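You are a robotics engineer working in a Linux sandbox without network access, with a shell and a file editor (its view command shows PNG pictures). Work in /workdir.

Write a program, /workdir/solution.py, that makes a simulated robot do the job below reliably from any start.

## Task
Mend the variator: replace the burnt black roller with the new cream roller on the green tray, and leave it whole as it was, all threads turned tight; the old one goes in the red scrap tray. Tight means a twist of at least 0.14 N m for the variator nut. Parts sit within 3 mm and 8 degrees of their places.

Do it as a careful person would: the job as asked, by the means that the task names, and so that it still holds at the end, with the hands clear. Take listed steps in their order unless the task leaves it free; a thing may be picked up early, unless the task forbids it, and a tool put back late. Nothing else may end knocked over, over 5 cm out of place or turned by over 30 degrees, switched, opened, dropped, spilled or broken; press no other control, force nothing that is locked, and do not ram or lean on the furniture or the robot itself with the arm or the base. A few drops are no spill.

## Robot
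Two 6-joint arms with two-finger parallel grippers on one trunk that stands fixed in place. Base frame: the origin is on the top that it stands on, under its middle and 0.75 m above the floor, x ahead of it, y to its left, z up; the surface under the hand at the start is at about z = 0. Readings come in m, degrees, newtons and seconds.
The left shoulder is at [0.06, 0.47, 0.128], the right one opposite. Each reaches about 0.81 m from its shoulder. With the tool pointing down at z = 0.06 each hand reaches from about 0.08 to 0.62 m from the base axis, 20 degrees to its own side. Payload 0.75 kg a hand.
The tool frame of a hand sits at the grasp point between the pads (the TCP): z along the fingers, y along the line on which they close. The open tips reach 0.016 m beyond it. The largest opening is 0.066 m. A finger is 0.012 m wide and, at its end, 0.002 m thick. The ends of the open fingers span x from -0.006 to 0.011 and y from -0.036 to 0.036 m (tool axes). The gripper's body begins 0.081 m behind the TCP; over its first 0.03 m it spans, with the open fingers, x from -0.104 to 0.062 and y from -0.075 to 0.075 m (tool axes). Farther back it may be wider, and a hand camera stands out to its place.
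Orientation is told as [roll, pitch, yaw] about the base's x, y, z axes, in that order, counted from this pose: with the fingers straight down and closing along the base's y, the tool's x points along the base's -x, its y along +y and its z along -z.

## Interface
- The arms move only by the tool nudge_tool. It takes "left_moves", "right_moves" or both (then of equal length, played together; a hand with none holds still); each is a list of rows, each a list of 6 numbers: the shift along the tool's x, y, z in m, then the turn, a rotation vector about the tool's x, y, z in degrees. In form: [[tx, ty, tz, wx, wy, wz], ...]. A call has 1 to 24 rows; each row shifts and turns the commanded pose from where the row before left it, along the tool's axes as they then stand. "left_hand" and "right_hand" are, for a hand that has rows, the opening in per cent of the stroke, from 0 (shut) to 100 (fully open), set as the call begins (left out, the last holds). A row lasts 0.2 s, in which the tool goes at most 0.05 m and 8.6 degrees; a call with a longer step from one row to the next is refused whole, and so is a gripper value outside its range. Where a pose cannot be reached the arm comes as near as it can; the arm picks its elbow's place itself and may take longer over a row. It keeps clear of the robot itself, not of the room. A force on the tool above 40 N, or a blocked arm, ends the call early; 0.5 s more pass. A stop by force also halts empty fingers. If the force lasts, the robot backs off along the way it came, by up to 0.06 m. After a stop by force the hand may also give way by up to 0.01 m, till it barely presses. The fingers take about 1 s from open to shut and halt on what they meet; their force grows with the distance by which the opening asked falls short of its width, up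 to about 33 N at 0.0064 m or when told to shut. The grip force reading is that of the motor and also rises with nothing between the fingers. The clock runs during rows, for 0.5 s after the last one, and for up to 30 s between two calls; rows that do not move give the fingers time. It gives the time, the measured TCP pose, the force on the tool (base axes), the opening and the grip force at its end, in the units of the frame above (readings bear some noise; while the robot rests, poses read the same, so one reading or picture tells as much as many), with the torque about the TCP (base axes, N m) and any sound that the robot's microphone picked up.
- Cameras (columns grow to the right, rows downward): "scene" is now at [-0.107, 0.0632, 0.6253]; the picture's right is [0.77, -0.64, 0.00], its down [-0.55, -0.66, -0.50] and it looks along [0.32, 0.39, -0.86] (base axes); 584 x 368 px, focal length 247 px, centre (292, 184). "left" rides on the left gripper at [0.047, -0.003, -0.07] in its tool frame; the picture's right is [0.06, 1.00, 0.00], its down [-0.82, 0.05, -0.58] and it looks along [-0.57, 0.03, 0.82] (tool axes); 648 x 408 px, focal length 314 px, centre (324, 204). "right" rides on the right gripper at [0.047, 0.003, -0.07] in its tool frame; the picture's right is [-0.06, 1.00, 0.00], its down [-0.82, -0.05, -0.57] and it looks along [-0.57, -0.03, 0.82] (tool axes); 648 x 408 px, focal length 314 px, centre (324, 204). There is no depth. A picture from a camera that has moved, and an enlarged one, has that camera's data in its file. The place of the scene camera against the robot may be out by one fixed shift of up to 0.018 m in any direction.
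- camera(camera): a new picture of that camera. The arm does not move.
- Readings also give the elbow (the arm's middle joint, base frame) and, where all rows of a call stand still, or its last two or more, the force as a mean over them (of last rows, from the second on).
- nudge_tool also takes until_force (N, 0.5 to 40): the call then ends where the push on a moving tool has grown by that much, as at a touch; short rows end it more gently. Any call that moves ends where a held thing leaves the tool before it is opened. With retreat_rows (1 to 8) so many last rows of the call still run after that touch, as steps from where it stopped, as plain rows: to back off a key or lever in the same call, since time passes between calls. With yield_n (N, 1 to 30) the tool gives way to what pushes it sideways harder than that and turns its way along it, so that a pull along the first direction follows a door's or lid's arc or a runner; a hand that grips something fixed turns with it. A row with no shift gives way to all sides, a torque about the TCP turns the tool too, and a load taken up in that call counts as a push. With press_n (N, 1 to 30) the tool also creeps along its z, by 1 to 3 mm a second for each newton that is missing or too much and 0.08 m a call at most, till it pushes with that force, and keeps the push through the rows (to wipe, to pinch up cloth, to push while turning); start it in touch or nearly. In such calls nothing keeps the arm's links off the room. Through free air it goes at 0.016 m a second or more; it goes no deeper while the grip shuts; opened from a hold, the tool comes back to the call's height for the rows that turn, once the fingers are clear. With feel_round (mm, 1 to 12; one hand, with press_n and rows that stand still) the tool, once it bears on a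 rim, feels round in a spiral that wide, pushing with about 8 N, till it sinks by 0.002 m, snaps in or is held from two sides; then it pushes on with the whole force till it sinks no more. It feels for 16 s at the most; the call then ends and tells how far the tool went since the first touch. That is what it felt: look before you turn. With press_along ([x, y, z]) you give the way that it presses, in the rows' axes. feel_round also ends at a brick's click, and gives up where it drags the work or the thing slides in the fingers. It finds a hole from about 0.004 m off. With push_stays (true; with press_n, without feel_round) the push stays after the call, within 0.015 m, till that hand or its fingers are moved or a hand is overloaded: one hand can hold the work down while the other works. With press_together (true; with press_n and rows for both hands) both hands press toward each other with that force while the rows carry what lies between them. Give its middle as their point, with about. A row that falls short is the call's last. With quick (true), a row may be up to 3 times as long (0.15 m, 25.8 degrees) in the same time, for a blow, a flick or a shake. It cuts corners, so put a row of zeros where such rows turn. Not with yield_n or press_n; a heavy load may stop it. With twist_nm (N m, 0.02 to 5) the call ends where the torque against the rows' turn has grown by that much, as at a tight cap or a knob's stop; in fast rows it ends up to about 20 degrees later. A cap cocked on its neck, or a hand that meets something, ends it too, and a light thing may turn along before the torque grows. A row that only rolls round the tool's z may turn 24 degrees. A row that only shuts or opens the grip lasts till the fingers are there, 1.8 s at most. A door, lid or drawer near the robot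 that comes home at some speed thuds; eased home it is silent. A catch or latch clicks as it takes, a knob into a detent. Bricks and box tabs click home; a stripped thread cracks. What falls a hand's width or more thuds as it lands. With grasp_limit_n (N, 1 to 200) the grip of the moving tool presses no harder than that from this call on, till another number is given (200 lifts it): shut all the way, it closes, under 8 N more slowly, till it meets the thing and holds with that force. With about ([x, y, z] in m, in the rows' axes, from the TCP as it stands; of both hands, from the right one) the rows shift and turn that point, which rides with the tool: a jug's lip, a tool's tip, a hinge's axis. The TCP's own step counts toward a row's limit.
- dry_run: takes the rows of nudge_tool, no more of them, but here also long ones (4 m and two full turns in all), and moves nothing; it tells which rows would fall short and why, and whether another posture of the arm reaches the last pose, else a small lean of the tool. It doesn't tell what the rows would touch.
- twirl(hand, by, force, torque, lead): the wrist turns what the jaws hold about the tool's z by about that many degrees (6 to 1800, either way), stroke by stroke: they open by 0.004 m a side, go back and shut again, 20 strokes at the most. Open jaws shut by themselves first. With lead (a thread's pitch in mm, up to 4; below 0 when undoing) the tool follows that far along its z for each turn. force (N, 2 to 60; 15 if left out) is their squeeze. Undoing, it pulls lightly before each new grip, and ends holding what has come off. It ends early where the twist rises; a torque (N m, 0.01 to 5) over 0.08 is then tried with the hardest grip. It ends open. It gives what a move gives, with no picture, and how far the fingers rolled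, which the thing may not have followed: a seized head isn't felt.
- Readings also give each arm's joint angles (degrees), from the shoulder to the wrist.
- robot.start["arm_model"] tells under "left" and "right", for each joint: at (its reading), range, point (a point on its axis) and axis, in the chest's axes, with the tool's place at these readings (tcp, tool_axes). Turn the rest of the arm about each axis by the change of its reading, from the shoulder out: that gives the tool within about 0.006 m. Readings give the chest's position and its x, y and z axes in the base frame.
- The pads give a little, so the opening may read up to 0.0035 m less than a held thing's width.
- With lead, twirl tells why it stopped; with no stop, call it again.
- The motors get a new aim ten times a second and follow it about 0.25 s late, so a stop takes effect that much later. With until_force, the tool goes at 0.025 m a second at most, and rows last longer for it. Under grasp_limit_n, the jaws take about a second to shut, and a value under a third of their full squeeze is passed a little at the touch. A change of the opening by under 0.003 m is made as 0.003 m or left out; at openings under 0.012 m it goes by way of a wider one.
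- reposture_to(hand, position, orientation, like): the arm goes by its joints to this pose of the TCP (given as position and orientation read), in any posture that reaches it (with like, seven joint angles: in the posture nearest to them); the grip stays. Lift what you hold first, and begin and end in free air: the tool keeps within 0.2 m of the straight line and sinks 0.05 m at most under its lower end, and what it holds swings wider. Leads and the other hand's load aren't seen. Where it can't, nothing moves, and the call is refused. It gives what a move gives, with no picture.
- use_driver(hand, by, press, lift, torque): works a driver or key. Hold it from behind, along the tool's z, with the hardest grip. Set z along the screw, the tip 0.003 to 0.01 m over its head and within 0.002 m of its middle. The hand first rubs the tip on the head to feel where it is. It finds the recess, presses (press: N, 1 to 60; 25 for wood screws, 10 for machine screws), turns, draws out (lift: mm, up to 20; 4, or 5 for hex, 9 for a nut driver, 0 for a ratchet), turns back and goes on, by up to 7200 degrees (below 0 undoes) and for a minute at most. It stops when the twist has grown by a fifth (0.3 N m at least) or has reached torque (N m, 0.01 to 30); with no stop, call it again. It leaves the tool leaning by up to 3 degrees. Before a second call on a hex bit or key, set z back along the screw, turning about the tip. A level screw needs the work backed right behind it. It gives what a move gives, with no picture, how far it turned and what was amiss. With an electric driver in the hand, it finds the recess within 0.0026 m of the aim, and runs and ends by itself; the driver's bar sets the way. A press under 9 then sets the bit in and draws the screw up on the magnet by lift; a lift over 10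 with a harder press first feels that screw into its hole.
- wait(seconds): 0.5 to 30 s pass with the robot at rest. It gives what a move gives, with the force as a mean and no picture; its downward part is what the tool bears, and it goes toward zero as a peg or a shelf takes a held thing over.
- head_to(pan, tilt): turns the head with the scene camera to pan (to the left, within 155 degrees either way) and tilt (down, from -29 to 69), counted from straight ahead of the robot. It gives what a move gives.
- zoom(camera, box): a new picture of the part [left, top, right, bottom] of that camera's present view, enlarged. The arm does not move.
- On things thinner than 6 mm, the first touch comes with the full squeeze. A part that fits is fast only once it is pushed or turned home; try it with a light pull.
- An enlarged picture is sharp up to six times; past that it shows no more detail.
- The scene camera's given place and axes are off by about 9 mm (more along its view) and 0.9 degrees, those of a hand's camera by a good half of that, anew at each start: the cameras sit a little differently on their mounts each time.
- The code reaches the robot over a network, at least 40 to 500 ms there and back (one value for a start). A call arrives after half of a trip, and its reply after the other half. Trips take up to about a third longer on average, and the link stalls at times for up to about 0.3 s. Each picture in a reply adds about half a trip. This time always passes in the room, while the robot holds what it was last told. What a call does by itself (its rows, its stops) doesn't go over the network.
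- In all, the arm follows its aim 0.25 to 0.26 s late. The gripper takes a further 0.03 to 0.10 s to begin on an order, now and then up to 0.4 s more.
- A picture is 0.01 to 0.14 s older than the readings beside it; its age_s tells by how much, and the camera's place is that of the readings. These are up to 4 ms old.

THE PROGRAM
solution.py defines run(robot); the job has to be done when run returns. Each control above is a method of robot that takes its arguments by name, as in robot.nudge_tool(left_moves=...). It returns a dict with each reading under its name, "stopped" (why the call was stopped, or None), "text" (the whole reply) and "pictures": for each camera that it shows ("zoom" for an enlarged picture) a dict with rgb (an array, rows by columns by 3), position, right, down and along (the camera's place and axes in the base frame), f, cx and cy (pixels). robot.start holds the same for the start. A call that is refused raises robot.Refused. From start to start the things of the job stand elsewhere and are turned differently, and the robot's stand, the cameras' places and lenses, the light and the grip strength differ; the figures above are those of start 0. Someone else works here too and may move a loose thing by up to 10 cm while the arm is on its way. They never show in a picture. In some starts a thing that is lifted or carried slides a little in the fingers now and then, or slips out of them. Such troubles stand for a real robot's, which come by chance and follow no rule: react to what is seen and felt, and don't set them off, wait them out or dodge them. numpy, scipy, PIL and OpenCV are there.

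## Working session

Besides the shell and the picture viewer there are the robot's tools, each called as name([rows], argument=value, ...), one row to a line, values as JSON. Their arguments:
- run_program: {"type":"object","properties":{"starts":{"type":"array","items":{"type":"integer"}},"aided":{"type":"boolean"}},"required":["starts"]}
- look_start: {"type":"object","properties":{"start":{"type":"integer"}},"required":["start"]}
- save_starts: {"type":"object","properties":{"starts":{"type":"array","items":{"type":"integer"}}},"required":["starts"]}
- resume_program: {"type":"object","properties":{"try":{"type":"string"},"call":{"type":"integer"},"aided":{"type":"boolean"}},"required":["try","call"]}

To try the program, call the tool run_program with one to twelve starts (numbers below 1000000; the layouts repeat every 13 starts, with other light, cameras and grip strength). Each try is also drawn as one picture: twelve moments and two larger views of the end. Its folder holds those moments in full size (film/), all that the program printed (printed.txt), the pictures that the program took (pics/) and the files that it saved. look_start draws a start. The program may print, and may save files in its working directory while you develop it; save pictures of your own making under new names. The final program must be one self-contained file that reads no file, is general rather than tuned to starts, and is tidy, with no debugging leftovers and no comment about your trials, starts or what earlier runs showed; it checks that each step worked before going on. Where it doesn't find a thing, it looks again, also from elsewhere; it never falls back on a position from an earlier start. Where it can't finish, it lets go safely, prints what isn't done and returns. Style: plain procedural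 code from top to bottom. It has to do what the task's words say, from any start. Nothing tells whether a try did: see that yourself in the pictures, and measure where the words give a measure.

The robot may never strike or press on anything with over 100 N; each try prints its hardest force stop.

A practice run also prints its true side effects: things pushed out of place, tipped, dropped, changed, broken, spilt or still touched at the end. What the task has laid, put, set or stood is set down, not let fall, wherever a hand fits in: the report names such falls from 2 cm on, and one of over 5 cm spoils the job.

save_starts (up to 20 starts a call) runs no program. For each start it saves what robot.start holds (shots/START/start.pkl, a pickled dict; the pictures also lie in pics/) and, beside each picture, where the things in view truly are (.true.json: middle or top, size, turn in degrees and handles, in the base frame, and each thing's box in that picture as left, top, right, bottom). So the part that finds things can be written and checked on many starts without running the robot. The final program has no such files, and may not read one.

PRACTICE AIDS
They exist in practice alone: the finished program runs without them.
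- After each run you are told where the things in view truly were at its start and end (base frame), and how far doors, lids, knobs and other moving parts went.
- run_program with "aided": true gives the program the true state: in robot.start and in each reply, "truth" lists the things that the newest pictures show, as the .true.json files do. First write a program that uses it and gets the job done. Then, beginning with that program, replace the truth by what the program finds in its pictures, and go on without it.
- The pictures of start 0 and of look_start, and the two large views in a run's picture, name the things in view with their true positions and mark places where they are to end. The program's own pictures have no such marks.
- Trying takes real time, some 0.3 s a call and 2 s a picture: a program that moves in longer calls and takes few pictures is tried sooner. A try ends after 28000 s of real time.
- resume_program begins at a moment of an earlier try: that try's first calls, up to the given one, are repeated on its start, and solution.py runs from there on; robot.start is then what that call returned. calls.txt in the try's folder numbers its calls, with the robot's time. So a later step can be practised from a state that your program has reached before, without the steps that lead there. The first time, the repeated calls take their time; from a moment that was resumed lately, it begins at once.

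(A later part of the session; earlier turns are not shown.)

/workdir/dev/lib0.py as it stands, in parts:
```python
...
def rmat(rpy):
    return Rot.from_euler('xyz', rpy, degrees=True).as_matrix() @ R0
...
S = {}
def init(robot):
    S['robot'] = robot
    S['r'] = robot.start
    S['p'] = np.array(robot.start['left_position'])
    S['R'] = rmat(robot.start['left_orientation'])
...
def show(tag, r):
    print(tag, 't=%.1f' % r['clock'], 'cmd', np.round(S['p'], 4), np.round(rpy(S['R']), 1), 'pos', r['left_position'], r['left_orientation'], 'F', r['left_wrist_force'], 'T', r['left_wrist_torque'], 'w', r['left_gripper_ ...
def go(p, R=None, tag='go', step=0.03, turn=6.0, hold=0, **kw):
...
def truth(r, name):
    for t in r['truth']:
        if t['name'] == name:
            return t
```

run_program(starts=[0], aided=true)

```text
start 0: the program ran to its end; ended at 20 s after 18 calls; force stops 0; side effects: none; picture: runs/002_start0/film.png
truly, at the start (base frame, m): variator pulley on its stand middle [0.315, 0.287, 0.045], turned -69.0 degrees; cream roller middle [0.209, 0.096, 0.014], turned -172.0 degrees; ramp plate middle [0.315, 0.287, 0.057], turned -69.0 degrees; spacer collar middle [0.315, 0.287, 0.069], turned -69.0 degrees; variator nut middle [0.315, 0.287, 0.08], turned -69.0 degrees; scrap top [0.326, 0.139, 0.004], turned -93.0 degrees; clutch pressure plate middle [0.49, -0.328, 0.017], turned -80.0 degrees; cardboard scrap middle [0.53, -0.541, 0.001], turned -90.0 degrees; blue flat screwdriver middle [0.545, -0.361, 0.009], turned 93.0 degrees; worn brake shoe middle [0.475, -0.31, 0.013], turned 38.0 degrees; emery stick middle [0.394, -0.27, 0.003], turned 8.0 degrees; gear lever middle [0.629, -0.365, 0.026], turned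 -88.0 degrees; primary gear middle [0.666, -0.446, 0.059], turned -12.0 degrees; starter motor middle [0.661, -0.363, 0.036], turned -117.0 degrees; clutch plate middle [0.618, -0.29, 0.039], turned -72.0 degrees; float bowl middle [0.425, -0.187, 0.018], turned -120.0 degrees
truly, at the end (base frame, m): variator pulley on its stand middle [0.315, 0.287, 0.045], turned -69.0 degrees; cream roller middle [0.209, 0.096, 0.014], turned -172.0 degrees; ramp plate middle [0.315, 0.287, 0.057], turned -69.0 degrees; spacer collar middle [0.315, 0.287, 0.069], turned -69.0 degrees; variator nut middle [0.315, 0.287, 0.08], turned -69.0 degrees; burnt black roller middle [0.292, 0.259, 0.04], turned -129.0 degrees; scrap top [0.326, 0.139, 0.004], turned -93.0 degrees; green tray middle [0.209, 0.096, 0.006], turned -85.0 degrees; red scrap tray middle [0.326, 0.139, 0.009], turned -93.0 degrees; fuel tap middle [0.274, -0.063, 0.013], turned -96.0 degrees; fuel tap lever middle [0.25, -0.097, 0.009], turned to 0.0 degrees (shut 0.0, open 90.0); small sprocket middle [0.328, -0.055, 0.003], turned -90.0 degrees; alloy clutch plate middle [0.328, -0.055, 0.001], turned -44.0 degrees; clutch pressure plate middle [0.49, -0.328, 0.017], turned -80.0 degrees; cardboard scrap middle [0.53, -0.541, 0.001], turned -90.0 degrees; blue flat screwdriver middle [0.545, -0.361, 0.009], turned 93.0 degrees
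truly, parts that move: fuel tap lever turns from 0 (shut) to 90 (open) degrees: 0 at the start, 0 to 0 on the way, 0 at the end; choke lever turns from 0 (shut) to 45 (open) degrees: -0 at the start, -0 to -0 on the way, -0 at the end
-0.2, 85.5, -0.2]
right_elbow: [0.0991, -0.4699, 0.4309]
left joints allow a turn about the tool's z of: [190.0, -150.0]
chest position: [-0.0002, -0.0001, 0.128]
chest axes: [[1.0, 0.0, 0.0], [0.0, 1.0, 0.0], [0.0, 0.0, 1.0]]
head pan, tilt: [50.0, 59.7]
go t=3.7 cmd [0.315 0.287 0.2  ] [0. 0. 0.] pos [0.3152, 0.2889, 0.2041] [-0.1, -0.4, 0.1] F [1.5, 0.6, 1.2] T [0.1, 0.02, 0.0] w 0.0659 0.2 stop None []
clock: 3.7
left_position: [0.3152, 0.2889, 0.2041]
left_orientation: [-0.1, -0.4, 0.1]
left_wrist_force: [1.5, 0.6, 1.2]
left_wrist_torque: [0.1, 0.02, 0.0]
left_gripper_width: 0.0659
left_grip_force: 0.2
left_joint angles: [35.5, -8.8, 0.0, 104.5, -0.1, 83.9, 35.6]
left_elbow: [0.0711, 0.462, 0.4339]
right_position: [0.3953, -0.4699, 0.2039]
right_orientation: [-0.2, 0.8, 0.3]
right_wrist_force: [-1.4, 0.3, -0.8]
right_wrist_torque: [-0.02, -0.1, 0.04]
right_gripper_width: 0.0659
right_grip_force: 0.0
right_joint angles: [0.1, -3.8, 0.0, 99.1, -0.2, 85.5, -0.2]
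right_elbow: [0.0999, -0.4701, 0.4311]
left joints allow a turn about the tool's z of: [210.0, -140.0]
chest position: [-0.0002, -0.0001, 0.128]
chest axes: [[1.0, 0.0, 0.0], [0.0, 1.0, 0.0], [0.0, 0.0, 1.0]]
head pan, tilt: [50.0, 59.7]
go t=5.6 cmd [0.315 0.287 0.12 ] [0. 0. 0.] pos [0.3156, 0.2868, 0.1248] [-0.1, -0.4, 0.2] F [0.8, 0.4, 2.6] T [0.06, 0.04, 0.02] w 0.0659 0.2 stop None []
go t=7.8 cmd [0.255 0.287 0.12 ] [0. 0. 0.] pos [0.2559, 0.287, 0.1187] [0.3, 0.1, 0.1] F [1.9, -1.8, 0.9] T [0.06, 0.04, -0.02] w 0.0659 0.0 stop None []
go t=9.8 cmd [0.225 0.287 0.1  ] [  0. -20.   0.] pos [0.2262, 0.2862, 0.1001] [0.4, -19.9, 0.2] F [2.2, -2.4, 0.3] T [0.04, 0.0, 0.05] w 0.0659 0.1 stop None []
go t=11.8 cmd [0.225 0.287 0.06 ] [  0. -35.   0.] pos [0.2274, 0.2877, 0.0621] [-0.4, -35.3, 0.7] F [-0.3, -0.4, 0.0] T [0.05, 0.03, 0.02] w 0.0659 0.0 stop None []
go t=14.4 cmd [0.225 0.287 0.15 ] [0. 0. 0.] pos [0.2245, 0.2889, 0.1481] [0.3, -0.6, -0.1] F [-2.7, 0.8, -1.2] T [-0.01, -0.08, 0.01] w 0.0659 0.1 stop None []
go t=16.6 cmd [0.209 0.096 0.15 ] [0. 0. 0.] pos [0.2079, 0.098, 0.1486] [0.4, -0.2, -0.1] F [-0.3, 3.7, -0.3] T [-0.06, -0.02, 0.0] w 0.0659 0.1 stop None []
go t=18.0 cmd [0.209 0.096 0.06 ] [0. 0. 0.] pos [0.2113, 0.0953, 0.0625] [0.0, -0.3, 0.0] F [-0.7, -0.7, 1.7] T [0.04, 0.08, 0.04] w 0.0659 0.0 stop None []
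taken
go t=20.0 cmd [0.209 0.096 0.15 ] [0. 0. 0.] pos [0.2103, 0.0966, 0.1379] [1.5, 0.2, 0.0] F [-0.1, -0.5, -1.9] T [-0.08, -0.04, 0.02] w 0.0659 0.1 stop None []
```

```bash
cd /workdir; ls runs/002_start0 runs/002_start0/pics; cat runs/002_start0/calls.txt; head -c 5000 runs/002_start0/printed.txt
```

```text
runs/002_start0:
calls.txt
film
film.png
pics
printed.txt
solution.py

runs/002_start0/pics:
000_left.json
000_left.png
000_right.json
000_right.png
000_scene.json
000_scene.png
001_zoom.json
001_zoom.png
004_left.json
004_left.png
007_left.json
007_left.png
008_zoom.json
008_zoom.png
010_left.json
010_left.png
012_left.json
012_left.png
015_left.json
015_left.png
020_left.json
020_left.png
1 0.2 s zoom
2 1.8 s nudge_tool
3 3.7 s nudge_tool
4 4.0 s camera
5 5.6 s nudge_tool
6 5.9 s camera
7 6.4 s zoom
8 7.8 s nudge_tool
9 8.0 s camera
10 9.8 s nudge_tool
11 10.1 s camera
12 11.8 s nudge_tool
13 12.2 s camera
14 14.4 s nudge_tool
15 16.6 s nudge_tool
16 18.0 s nudge_tool
17 18.4 s camera
18 20.0 s nudge_tool
[{'name': 'variator pulley on its stand', 'centre': [0.315, 0.287, 0.045], 'size': [0.128, 0.128, 0.089], 'yaw': -69.0, 'tilt': 0, 'foot_top_z': [0.0, 0.089]}, {'name': 'cream roller', 'centre': [0.209, 0.096, 0.014], 'size': [0.02, 0.02, 0.015], 'yaw': -172.0, 'tilt': 90, 'foot_top_z': [0.004, 0.024]}, {'name': 'ramp plate', 'centre': [0.315, 0.287, 0.057], 'size': [0.108, 0.108, 0.014], 'yaw': -69.0, 'tilt': 0, 'foot_top_z': [0.05, 0.064]}, {'name': 'spacer collar', 'centre': [0.315, 0.287, 0.069], 'size': [0.025, 0.025, 0.009], 'yaw': -69.0, 'tilt': 0, 'foot_top_z': [0.064, 0.073]}, {'name': 'variator nut', 'centre': [0.315, 0.287, 0.08], 'size': [0.027, 0.027, 0.013], 'yaw': -69.0, 'tilt': 0, 'foot_top_z': [0.074, 0.087]}, {'name': 'scrap', 'top': [0.326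, 0.139, 0.004], 'size': [0.078, 0.078], 'yaw': -93.0}, {'name': 'clutch pressure plate', 'centre': [0.49, -0.328, 0.017], 'size': [0.102, 0.102, 0.025], 'yaw': -80.0, 'tilt': 12, 'foot_top_z': [-0.009, 0.043]}, {'name': 'cardboard scrap', 'centre': [0.53, -0.541, 0.001], 'size': [0.058, 0.052, 0.002], 'yaw': -90.0, 'tilt': 0, 'foot_top_z': [0.0, 0.003]}, {'name': 'blue flat screwdriver', 'centre': [0.545, -0.361, 0.009], 'size': [0.18, 0.02, 0.02], 'yaw': 93.0, 'tilt': 23, 'foot_top_z': [-0.004, 0.022]}, {'name': 'worn brake shoe', 'centre': [0.475, -0.31, 0.013], 'size': [0.104, 0.062, 0.025], 'yaw': 38.0, 'tilt': 0, 'foot_top_z': [0.0, 0.025]}, {'name': 'emery stick', 'centre': [0.394, -0.27, 0.003], 'size': [0.137, 0.035, 0.006], 'yaw': 8.0, 'tilt': 0, 'foot_top_z': [0.0, 0.006]}, {'name': 'gear lever', 'centre': [0.629, -0.365, 0.026], 'size': [0.1, 0.08, 0.018], 'yaw': -88.0, 'tilt': 22, 'foot_top_z': [-0.005, 0.056]}, {'name': 'primary gear', 'centre': [0.666, -0.446, 0.059], 'size': [0.108, 0.108, 0.024], 'yaw': -12.0, 'tilt': 31, 'foot_top_z': [0.011, 0.106]}, {'name': 'starter motor', 'centre': [0.661, -0.363, 0.036], 'size': [0.084, 0.038, 0.038], 'yaw': -117.0, 'tilt': 30, 'foot_top_z': [-0.002, 0.073]}, {'name': 'clutch plate', 'centre': [0.618, -0.29, 0.039], 'size': [0.096, 0.096, 0.002], 'yaw': -72.0, 'tilt': 3, 'foot_top_z': [0.036, 0.043]}, {'name': 'float bowl', 'centre': [0.425, -0.187, 0.018], 'size': [0.06, 0.065, 0.035], 'yaw': -120.0, 'tilt': 0, 'foot_top_z': [0.0, 0.035]}]
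['Refused', 'start']
6.08 times; it has an f, cx and cy of its own
{'position': array([-0.107 ,  0.0632,  0.6253]), 'right': array([ 0.7664, -0.6423,  0.    ]), 'down': array([-0.5547, -0.6619, -0.5043]), 'along': array([ 0.3239,  0.3865, -0.8635]), 'f': 1504.3, 'cx': -79.1, 'cy': 378.7, 'age_s': 0.043} (368, 584, 3)
go t=1.8 cmd [0.2961 0.3697 0.3   ] [ 0.3  0.6 -0.1] pos [0.2956, 0.3699, 0.3001] [0.3, 0.7, -0.1] F [-1.4, 0.0, -1.2] T [0.0, -0.09, 0.01] w 0.0659 0.1 stop None []
clock: 1.8
left_position: [0.2956, 0.3699, 0.3001]
left_orientation: [0.3, 0.7, -0.1]
left_wrist_force: [-1.4, 0.0, -1.2]
left_mean force: [-1.16, 0.4, -1.24]
left_wrist_torque: [0.0, -0.09, 0.01]
left_gripper_width: 0.0659
left_grip_force: 0.1
left_joint angles: [23.0, -17.5, 0.0, 94.5, 0.0, 103.9, 22.9]
left_elbow: [0.029, 0.4829, 0.4321]
right_position: [0.3953, -0.47, 0.2038]
right_orientation: [-0.2, 0.8, 0.3]
right_wrist_force: [-2.1, -1.1, -1.0]
right_mean force: [-1.59, -0.25, -1.1]
right_wrist_torque: [0.01, -0.11, 0.02]
right_gripper_width: 0.0659
right_grip_force: 0.1
right_joint angles: [0.1, -3.8, 0.0, 99.1, -0.2, 85.5, -0.2]
right_elbow: [0.0991, -0.4699, 0.4309]
left joints allow a turn about the tool's z of: [190.0, -150.0]
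chest position: [-0.0002, -0.0001, 0.128]
chest axes: [[1.0, 0.0, 0.0], [0.0, 1.0, 0.0], [0.0, 0.0, 1.0]]
head pan, tilt: [50.0, 59.7]
go t=3.7 cmd [0.315 0.287 0.2  ] [0. 0. 0.] pos [0.3152, 0.2889, 0.2041] [-0.1, -0.4, 0.1] F [1.5, 0.6, 1.2] T [0.1, 0.02, 0.0] w 0.0659 0.2 stop None []
clock: 3.7
left_position: [0.3152, 0.2889, 0.2041]
left_orientation: [-0.1, -0.4, 0.1]
left_wrist_force: [1.5, 0.6, 1.2]
left_wrist_torque: [0.1, 0.02, 0.0]
left_gripper_width: 0.0659
left_grip_force: 0.2
left_joint angles: [35.5, -8.8, 0.0, 104.5, -0.1, 83.9, 35.6]
left_elbow: [0.0711, 0.462, 0.4339]
right_position: [0.3953, -0.4699, 0.2039]
right_orientation: [-0.2, 0.8, 0.3]
right_wrist_force: [-1.4, 0.3, -0.8]
right_wrist_torque: [-0.02, -0.1, 0.04]
right_gripper_width: 0.0659
right_grip_force: 0.0
right_joint angles: [0.1, -3.8, 0.0, 99.1, -0.2, 85.5, -0.2]
right_elbow: [0.0999, -0.4701, 0.4311]
left joints allow a turn about the tool's z of: [210.0, -140.0]
chest position: [-0.0002, -0.0001, 0.128]
chest axes: [[1.0, 0.0, 0.0], [0.0, 1.0, 0.0], [0.0, 0.0, 1.0]]
head pan, tilt: [50.0, 59.7]
go t=5.6 cmd [0.315 0.287 0.12 ] [0. 0. 0.] pos [0.3156, 0.2868, 0.1248] [-0.1, -0.4, 0.2] F [0.8, 0.4, 2.6] T [0.06, 0.04, 0.02] w 0.0659 0.2 stop None []
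go t=7.8 cmd [0.255 0.287 0.12 ] [0. 0. 0.] pos [0.2559, 0.287, 0.1187] [0.3, 0.1, 0.1] F [1.9, -1.8, 0.9] T [0.06, 0.04, -0.02] w 0.0659 0.0 stop None []
go t=9.8 cmd [0.225 0.287 0.1  ] [  0. -20.   0.] pos [0.2262, 0.28
```

View /workdir/runs/002_start0/film.png

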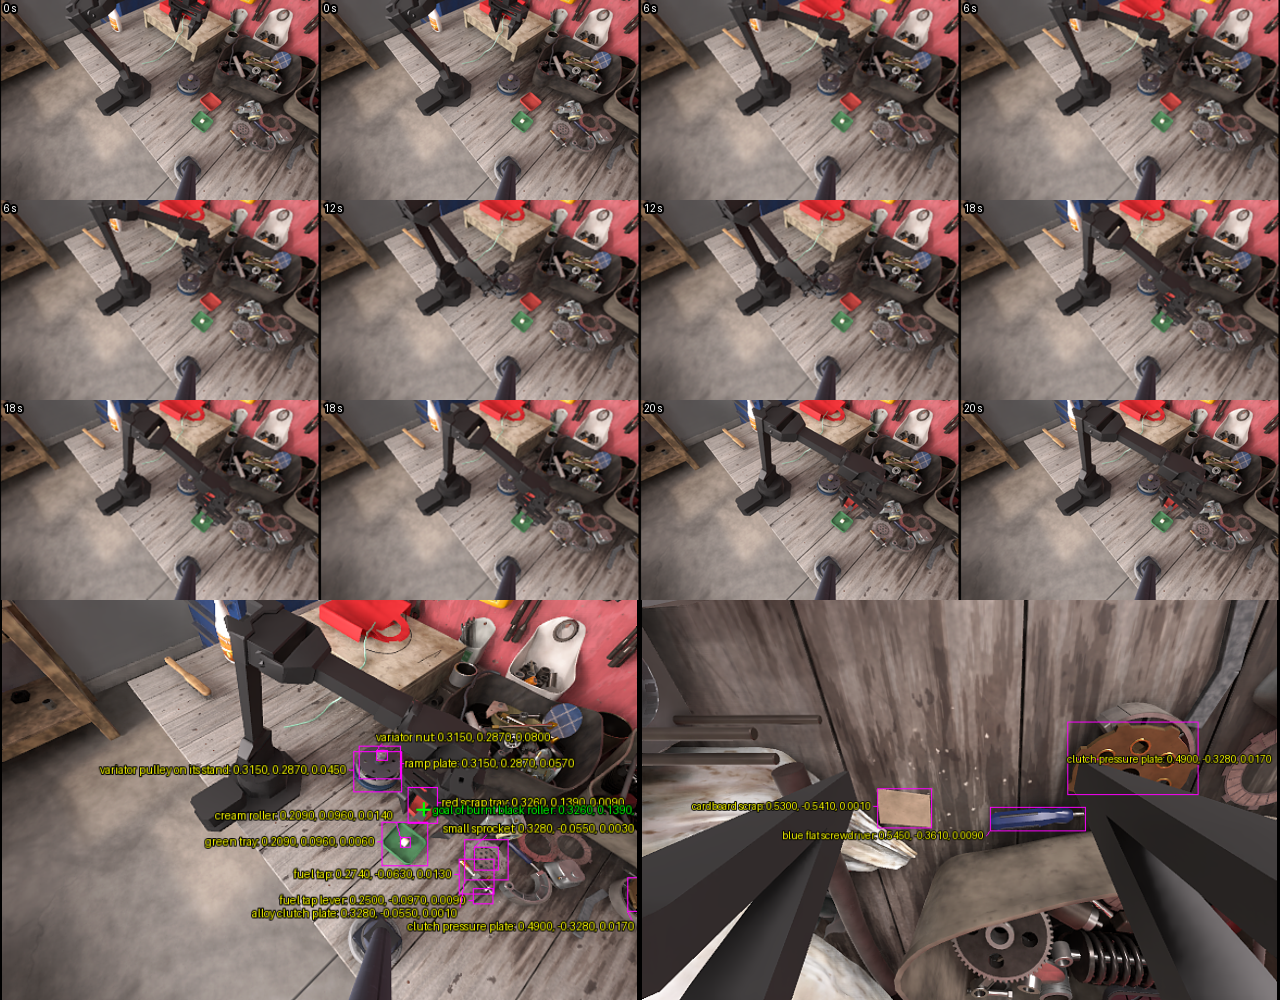

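```bash
cd /workdir; cat > dev/mont.py <<'EOF'
import sys, numpy as np
from PIL import Image, ImageDraw
def mont(files, out, cols=2, scale=1.0, crop=None):
    ims=[Image.open(f).convert('RGB') for f in files]
    if crop: ims=[i.crop(crop) for i in ims]
    ims=[i.resize((int(i.width*scale),int(i.height*scale)),Image.LANCZOS) for i in ims]
    w=max(i.width for i in ims); h=max(i.height for i in ims)
    rows=(len(ims)+cols-1)//cols
    M=Image.new('RGB',(w*cols,h*rows))
    for k,(i,f) in enumerate(zip(ims,files)):
        ImageDraw.Draw(i).text((3,3),'/'.join(f.replace('/pics','').split('/')[-2:]),fill=(255,255,0))
        M.paste(i,(k%cols*w,k//cols*h))
    M.save(out)
if __name__=='__main__':
    mont(sys.argv[4:],sys.argv[1],int(sys.argv[2]),float(sys.argv[3]))
EOF
P=runs/002_start0/pics; python3 dev/mont.py pics/m.png 2 1 $P/001_zoom.png $P/004_left.png $P/007_left.png $P/008_zoom.png $P/010_left.png $P/012_left.png $P/015_left.png $P/020_left.png
```

```text
(no output)
```

View /workdir/pics/m.png

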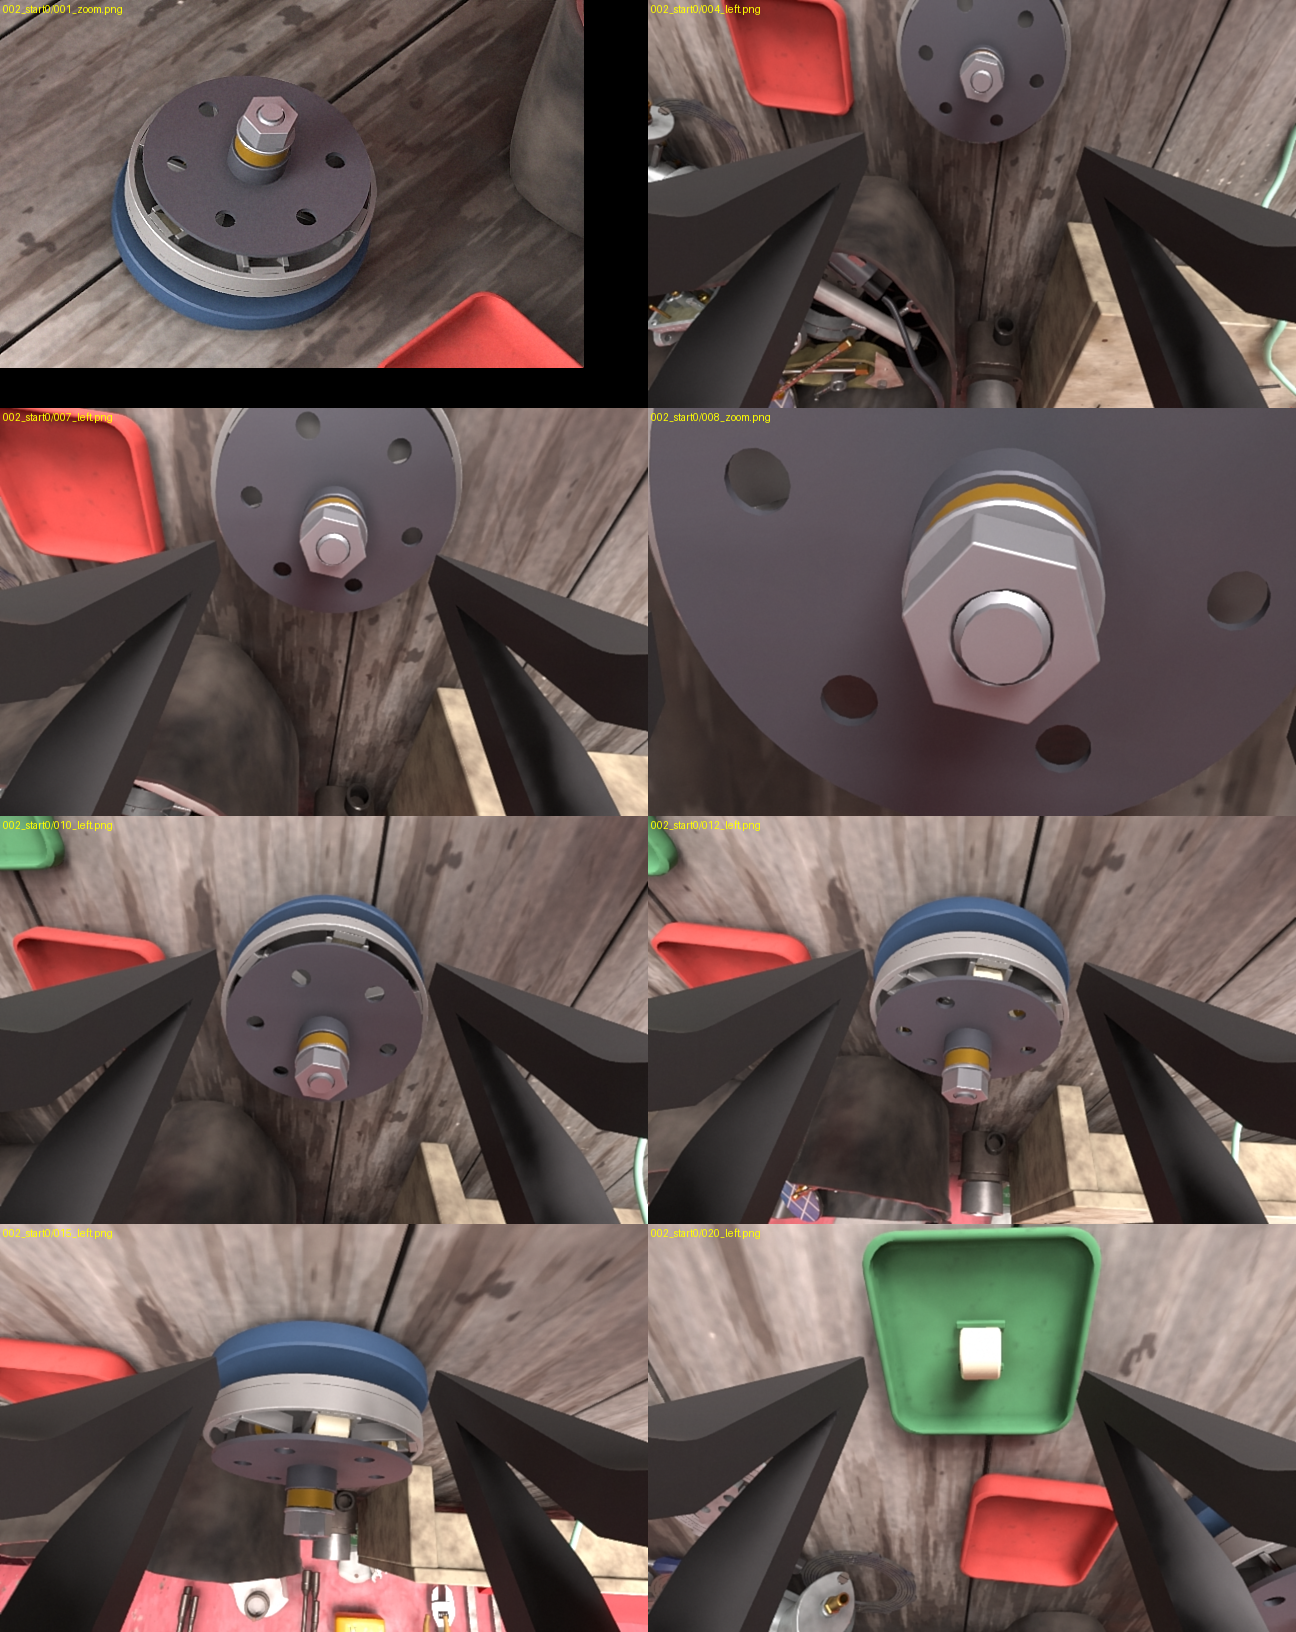

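```bash
cd /workdir; cat > dev/util.py <<'EOF'
import json, numpy as np, cv2
from PIL import Image
def load(path):
    path=path.replace('.png','').replace('.json','')
    d=json.load(open(path+'.json'))
    p={k:(np.array(v,float) if isinstance(v,list) else v) for k,v in d.items()}
    p['rgb']=np.array(Image.open(path+'.png').convert('RGB'))
    return p
def proj(pic, P):
    d = np.asarray(P) - pic['position']
    z = d @ pic['along']
    return np.stack([pic['cx'] + pic['f'] * (d @ pic['right']) / z, pic['cy'] + pic['f'] * (d @ pic['down']) / z], -1)
def circ(c,r,z,n=90):
    a=np.linspace(0,2*np.pi,n,endpoint=False)
    return np.c_[c[0]+r*np.cos(a),c[1]+r*np.sin(a),np.full(n,z)]
def dots(im,uv,col,s=1):
    for u,v in uv:
        if abs(u)<5000 and abs(v)<5000: cv2.circle(im,(int(round((u+.0)*s*16-8)),int(round((v+.0)*s*16-8))),12,col,-1,cv2.LINE_AA,4)
EOF
python3 -c "
import sys; sys.path.insert(0,'dev')
from util import *
c=(0.315,0.287)
ims=[]
for n in ['004','007','010','012','015']:
    p=load(f'runs/002_start0/pics/{n}_left')
    im=p['rgb'].copy()
    dots(im,proj(p,circ(c,0.054,0.053)),(0,255,0)); dots(im,proj(p,circ(c,0.005,0.089,20)),(255,0,0)); dots(im,proj(p,circ(c,0.064,0.0)),(0,255,255))
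    ims.append(im)
p=load(f'runs/002_start0/pics/001_zoom'); im=np.zeros_like(ims[0]); im[:368,:584]=p['rgb']
dots(im,proj(p,circ(c,0.054,0.053)),(0,255,0)); dots(im,proj(p,circ(c,0.005,0.089,20)),(255,0,0)); dots(im,proj(p,circ(c,0.064,0.0)),(0,255,255)); ims.append(im)
Image.fromarray(np.vstack([np.hstack(ims[i:i+2]) for i in (0,2,4)])).save('pics/m.png')
"; cat runs/002_start0/pics/00[78]*.json
```

```text
{"position": [0.2674, 0.2846, 0.1928], "right": [-0.061, 0.9981, -0.0016], "down": [0.8128, 0.0506, 0.5803], "along": [0.5793, 0.0341, -0.8144], "f": 314.4, "cx": 324.0, "cy": 204.0, "age_s": 0.018}{"position": [0.2674, 0.2847, 0.1927], "right": [-0.061, 0.9981, -0.0015], "down": [0.8129, 0.0506, 0.5802], "along": [0.5791, 0.0342, -0.8145], "f": 943.3, "cx": 327.0, "cy": 417.0, "age_s": 0.043}
```

View /workdir/pics/m.png

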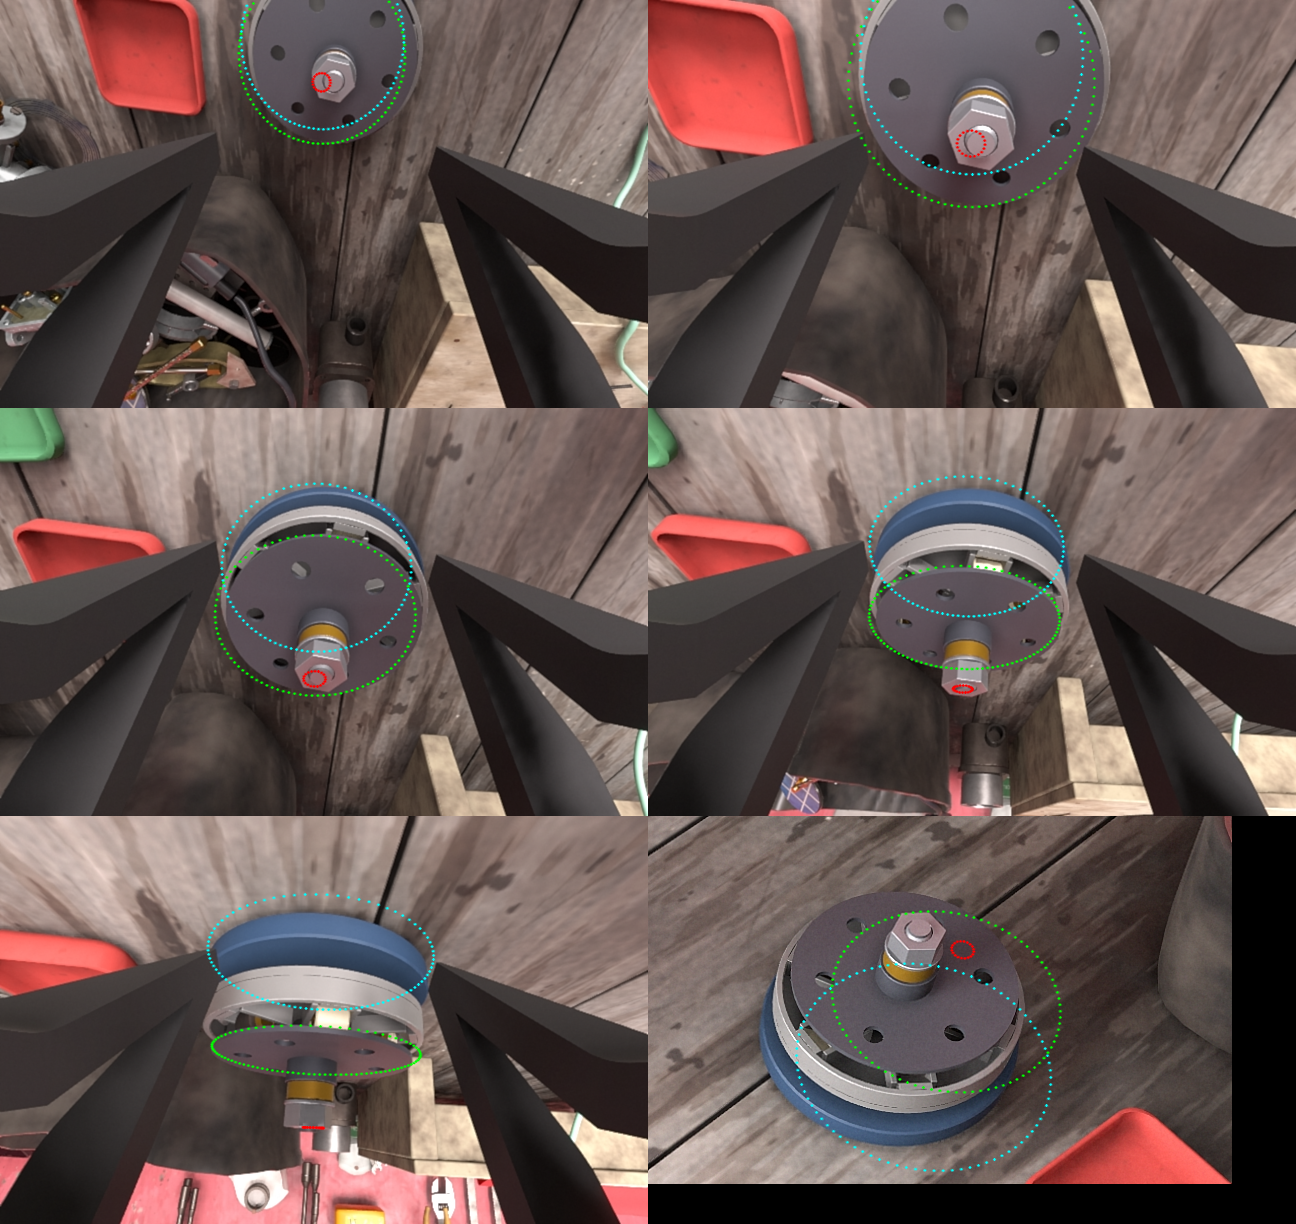

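```bash
cd /workdir; python3 -c "
import sys; sys.path.insert(0,'dev')
from util import *
import pickle
ims=[]
for s in range(12):
    d=pickle.load(open(f'shots/{s}/start.pkl','rb'))
    ims.append(d['pictures']['left']['rgb'])
    from lib0 import rmat
    R=rmat(d['left_orientation']); p=d['pictures']['left']
    print(s,np.round(R.T@(p['position']-d['left_position']),4),np.round(R.T@p['right'],3),np.round(R.T@p['along'],3))
Image.fromarray(np.vstack([np.hstack(ims[i:i+3]) for i in (0,3,6,9)])).resize((1620,1360)).save('pics/m.png')
"
```

```text
0 [ 0.0474 -0.0027 -0.0698] [ 0.058  0.998 -0.001] [-0.574  0.034  0.818]
1 [ 0.0473 -0.0031 -0.0697] [ 0.061  0.998 -0.002] [-0.576  0.037  0.817]
2 [ 0.0472 -0.0031 -0.0698] [0.061 0.998 0.001] [-0.573  0.034  0.819]
3 [ 0.0469 -0.0026 -0.0693] [0.061 0.998 0.   ] [-0.575  0.035  0.818]
4 [ 0.0472 -0.0029 -0.0697] [ 0.06   0.998 -0.   ] [-0.574  0.035  0.818]
5 [ 0.0475 -0.0028 -0.07  ] [ 0.061  0.998 -0.001] [-0.573  0.036  0.819]
6 [ 0.0471 -0.0024 -0.0702] [0.059 0.998 0.001] [-0.574  0.033  0.818]
7 [ 0.047  -0.0029 -0.0696] [0.06  0.998 0.001] [-0.575  0.033  0.817]
8 [ 0.047  -0.0025 -0.0701] [0.058 0.998 0.001] [-0.573  0.032  0.819]
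9 [ 0.0475 -0.003  -0.07  ] [0.059 0.998 0.001] [-0.574  0.033  0.818]
10 [ 0.047  -0.0029 -0.07  ] [0.059 0.998 0.002] [-0.574  0.033  0.818]
11 [ 0.0472 -0.0032 -0.0699] [ 0.059  0.998 -0.   ] [-0.574  0.034  0.818]
```

View /workdir/pics/m.png

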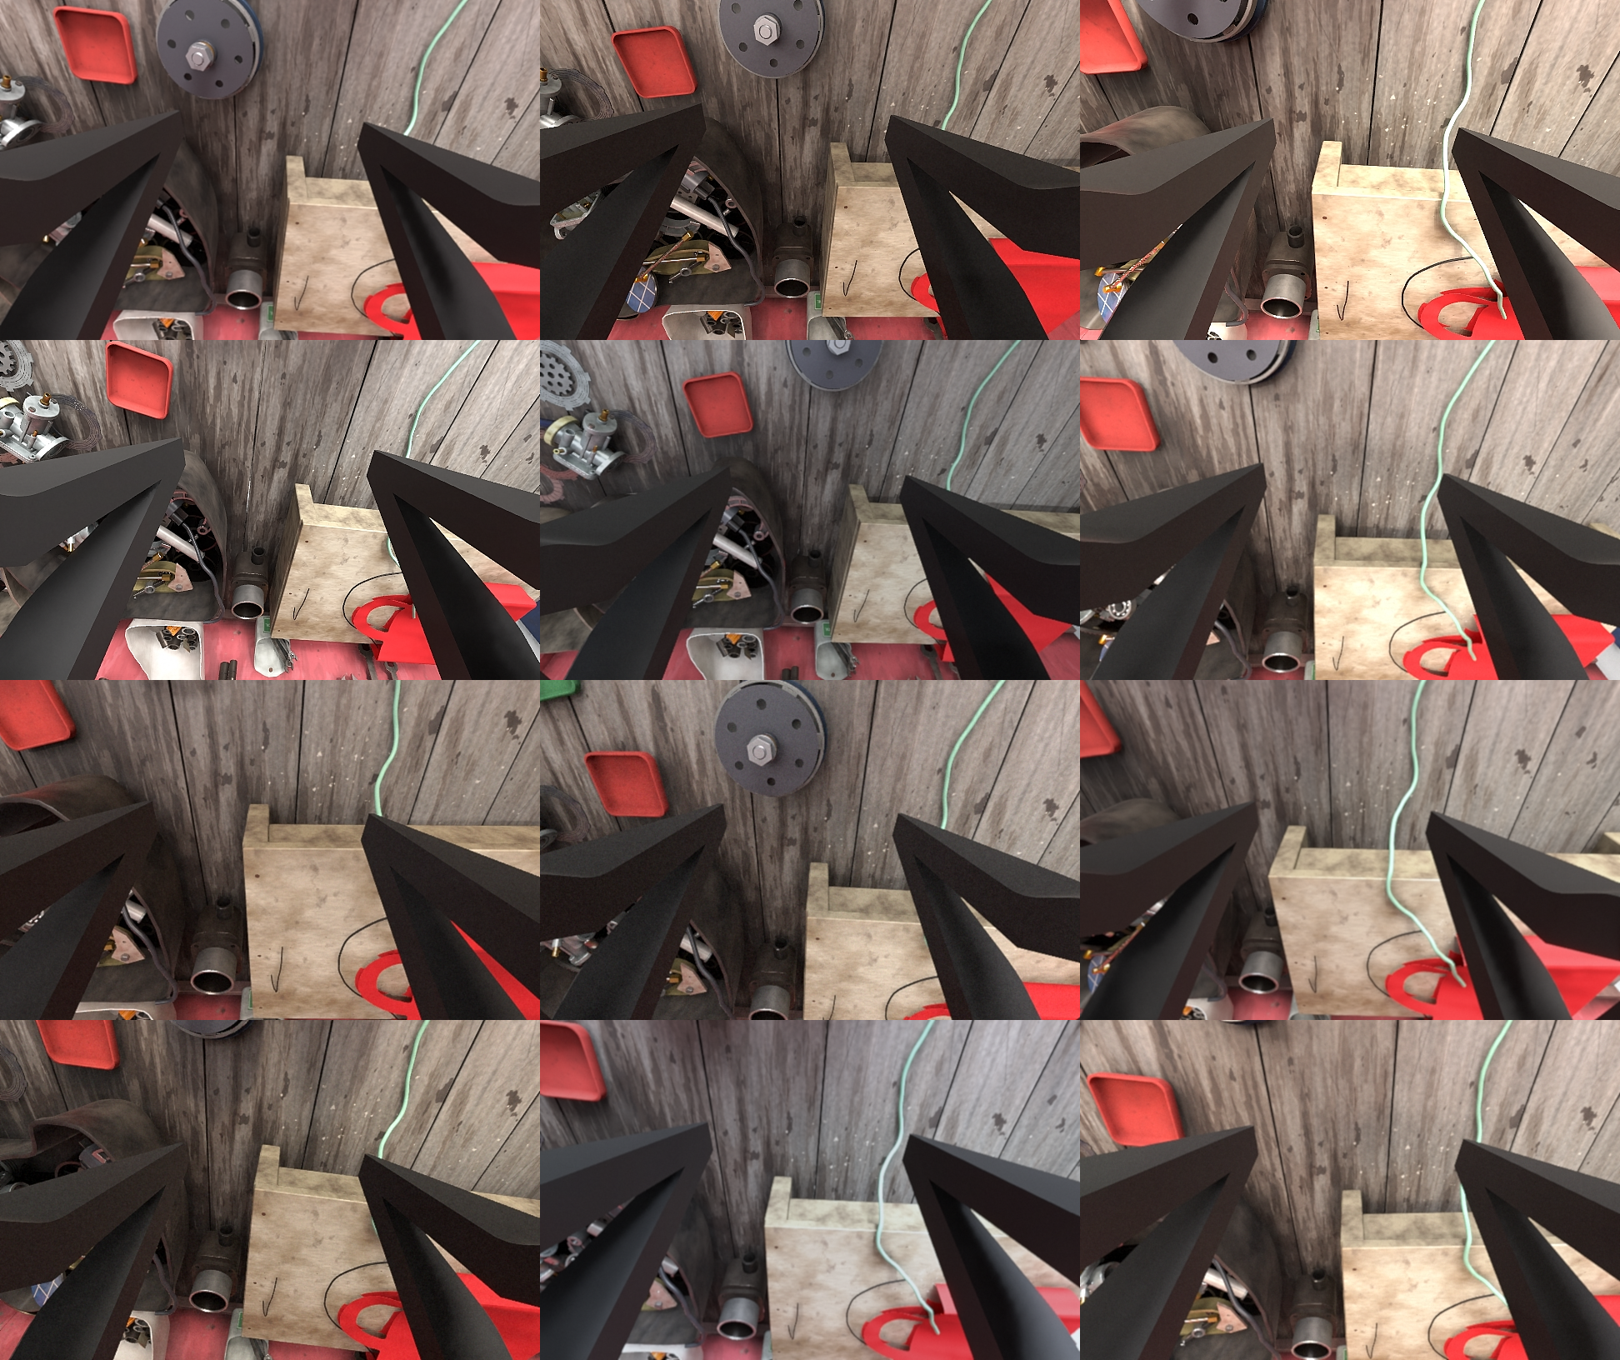

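```bash
cd /workdir; cat >> dev/lib0.py <<'EOF'
def settle(p, R=None, tag='settle', n=3, **kw):
    """Iterate on the readings."""
    p = np.array(p, float)
    R = S['R'] if R is None else R
    r = go(p, R, tag, hold=1, **kw)
    for i in range(n):
        e = p - np.array(r['left_position'])
        if np.linalg.norm(e) < 0.0007: break
        r = go(S['p'] + e, R, tag + '+', hold=1, **kw)
    return r
def parts(r):
    for t in r['truth']:
        if any(k in t['name'] for k in ('variator', 'roller', 'ramp', 'collar')):
            print('      ', t['name'], t['centre'], t['yaw'], t['tilt'])
def still(n=5, **kw):
    r = S['robot'].nudge_tool(left_moves=[[0.0] * 6] * n, **kw)
    show('still', r)
    return r
def said(r):
    print('   TEXT:', [l for l in r['text'].split('\n') if not l.startswith(('left_', 'right_', 'chest', 'head', 'clock'))])
EOF
cat > dev/e2.py <<'EOF'
def run(robot):
    init(robot)
    c = np.array(truth(robot.start, 'variator nut')['centre'])
    x, y = c[0] + 0.003, c[1] + 0.003
    R = rmat([0, 0, 17])
    settle([x, y, 0.125], R, left_hand=60)
    robot.camera(camera='left')
    settle([x, y, 0.094], R, step=0.01)
    robot.camera(camera='left')
    robot.zoom(camera='scene', box=[297, 120, 393, 180])
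    r = still(6, left_hand=0); said(r)
    r = robot.camera(camera='left'); parts(r)
    robot.zoom(camera='scene', box=[297, 120, 393, 180])
    for i in range(2):
        r = robot.twirl(hand='left', by=720, force=30, lead=-1.5)
        show('twirl', r); said(r)
        r = robot.camera(camera='left'); parts(r)
        break
EOF
cat dev/lib0.py dev/e2.py > solution.py
```

```text
(no output)
```

run_program(starts=[0], aided=true)

```text
start 0: the program ran to its end; ended at 90 s after 16 calls; force stops 0; side effects: va nut is still touched; picture: runs/003_start0/film.png
truly, at the start (base frame, m): variator pulley on its stand middle [0.315, 0.287, 0.045], turned -69.0 degrees; cream roller middle [0.209, 0.096, 0.014], turned -172.0 degrees; ramp plate middle [0.315, 0.287, 0.057], turned -69.0 degrees; spacer collar middle [0.315, 0.287, 0.069], turned -69.0 degrees; variator nut middle [0.315, 0.287, 0.08], turned -69.0 degrees; scrap top [0.326, 0.139, 0.004], turned -93.0 degrees; clutch pressure plate middle [0.49, -0.328, 0.017], turned -80.0 degrees; cardboard scrap middle [0.53, -0.541, 0.001], turned -90.0 degrees; blue flat screwdriver middle [0.545, -0.361, 0.009], turned 93.0 degrees; worn brake shoe middle [0.475, -0.31, 0.013], turned 38.0 degrees; emery stick middle [0.394, -0.27, 0.003], turned 8.0 degrees; gear lever middle [0.629, -0.365, 0.026], turned -88.0 degrees; primary gear middle [0.666, -0.446, 0.059], turned -12.0 degrees; starter motor middle [0.661, -0.363, 0.036], turned -117.0 degrees; clutch plate middle [0.618, -0.29, 0.039], turned -72.0 degrees; float bowl middle [0.425, -0.187, 0.018], turned -120.0 degrees
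truly, at the end (base frame, m): variator pulley on its stand middle [0.33, 0.299, 0.045], turned -104.0 degrees; cream roller middle [0.322, 0.264, 0.04], turned -104.0 degrees; cream roller middle [0.339, 0.334, 0.04], turned 76.0 degrees; cream roller middle [0.209, 0.096, 0.014], turned -172.0 degrees; ramp plate middle [0.33, 0.299, 0.057], turned -103.0 degrees; spacer collar middle [0.33, 0.299, 0.069], turned -99.0 degrees; variator nut middle [0.33, 0.299, 0.081], turned -83.0 degrees; burnt black roller middle [0.296, 0.289, 0.04], turned -163.0 degrees; scrap top [0.326, 0.139, 0.004], turned -93.0 degrees; red scrap tray middle [0.326, 0.139, 0.009], turned -93.0 degrees; steel brake shoe middle [0.517, 0.22, 0.051], turned 45.0 degrees; green tray middle [0.209, 0.096, 0.006], turned -85.0 degrees; ignition coil middle [0.524, 0.168, 0.037], turned -128.0 degrees; clutch pressure plate middle [0.49, -0.328, 0.017], turned -80.0 degrees; cardboard scrap middle [0.53, -0.541, 0.001], turned -90.0 degrees; blue flat screwdriver middle [0.545, -0.361, 0.009], turned 93.0 degrees
 [ 0.  0. 17.] pos [0.3179, 0.2898, 0.1243] [0.0, 0.0, 16.8] F [1.8, 0.4, 1.3] T [0.08, 0.05, 0.01] w 0.0401 0.2 stop None []
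settle+ t=4.8 cmd [0.3169 0.2915 0.1234] [ 0.  0. 17.] pos [0.3177, 0.29, 0.1239] [0.0, 0.0, 16.8] F [0.0, -0.7, 1.3] T [0.0, -0.02, 0.03] w 0.0401 0.0 stop None []
settle+ t=6.0 cmd [0.3172 0.2915 0.1245] [ 0.  0. 17.] pos [0.3173, 0.2899, 0.1238] [0.2, 0.2, 16.7] F [0.0, -0.6, -0.3] T [-0.04, -0.09, -0.01] w 0.0401 0.0 stop None []
settle t=8.2 cmd [0.318 0.29  0.094] [ 0.  0. 17.] pos [0.3196, 0.2887, 0.098] [-0.1, -0.1, 16.7] F [0.0, -0.1, 0.5] T [0.09, 0.06, 0.0] w 0.0401 0.0 stop None []
settle+ t=9.5 cmd [0.3164 0.2913 0.09  ] [ 0.  0. 17.] pos [0.3177, 0.2903, 0.093] [-0.1, -0.1, 16.7] F [0.5, 0.6, 1.5] T [0.06, 0.04, -0.04] w 0.0401 0.0 stop None []
settle+ t=10.7 cmd [0.3167 0.291  0.091 ] [ 0.  0. 17.] pos [0.3176, 0.2904, 0.0928] [0.0, 0.0, 16.7] F [-0.7, 0.9, 0.3] T [-0.04, -0.07, 0.0] w 0.0401 0.0 stop None []
settle+ t=11.9 cmd [0.3171 0.2906 0.0922] [ 0.  0. 17.] pos [0.3169, 0.2904, 0.0929] [0.1, 0.1, 16.7] F [-2.3, 1.2, -0.6] T [-0.07, -0.06, -0.02] w 0.0401 0.1 stop None []
still t=15.3 cmd [0.3171 0.2906 0.0922] [ 0.  0. 17.] pos [0.3174, 0.2891, 0.0926] [-0.3, 0.0, 17.4] F [-0.2, -1.7, -0.6] T [0.11, 0.04, 0.11] w 0.0215 33.0 stop None []
   TEXT: ["left joints allow a turn about the tool's z of: [220.0, -120.0]"]
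       variator pulley on its stand [0.315, 0.287, 0.045] -69.0 0
       cream roller [0.327, 0.253, 0.04] -69.0 90
       cream roller [0.302, 0.321, 0.04] 111.0 90
       cream roller [0.209, 0.096, 0.014] -172.0 90
       ramp plate [0.315, 0.287, 0.057] -69.0 0
       spacer collar [0.315, 0.287, 0.069] -69.0 0
       variator nut [0.315, 0.287, 0.08] -69.0 0
       burnt black roller [0.292, 0.259, 0.04] -129.0 90
twirl t=89.5 cmd [0.3171 0.2906 0.0922] [ 0.  0. 17.] pos [0.3154, 0.2864, 0.0919] [-1.3, -1.0, -141.9] F [-1.5, -0.8, 2.1] T [0.07, 0.06, 0.0] w 0.0 26.1 stop the grip shut on nothing []
   TEXT: ['fingers rolled: 280.0', 'strokes: 7', 'stopped: the grip shut on nothing']
       variator pulley on its stand [0.33, 0.299, 0.045] -104.0 0
       cream roller [0.322, 0.264, 0.04] -104.0 90
       cream roller [0.339, 0.334, 0.04] 76.0 90
       cream roller [0.209, 0.096, 0.014] -172.0 90
       ramp plate [0.33, 0.299, 0.057] -103.0 0
       spacer collar [0.33, 0.299, 0.069] -99.0 0
       variator nut [0.33, 0.299, 0.081] -83.0 0
       burnt black roller [0.296, 0.289, 0.04] -163.0 90
```

```bash
cd /workdir; P=runs/003_start0/pics; ls $P | grep png; cat runs/003_start0/calls.txt; python3 dev/mont.py pics/m.png 2 1 $(ls $P/*.png | tail -n +4)
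```

```text
000_left.png
000_right.png
000_scene.png
006_left.png
012_left.png
013_zoom.png
015_left.png
016_zoom.png
019_left.png
1 2.3 s nudge_tool
2 3.5 s nudge_tool
3 4.8 s nudge_tool
4 6.0 s nudge_tool
5 6.3 s camera
6 8.2 s nudge_tool
7 9.5 s nudge_tool
8 10.7 s nudge_tool
9 11.9 s nudge_tool
10 12.3 s camera
11 12.8 s zoom
12 15.3 s nudge_tool
13 15.7 s camera
14 16.1 s zoom
15 89.5 s twirl
16 89.8 s camera
```

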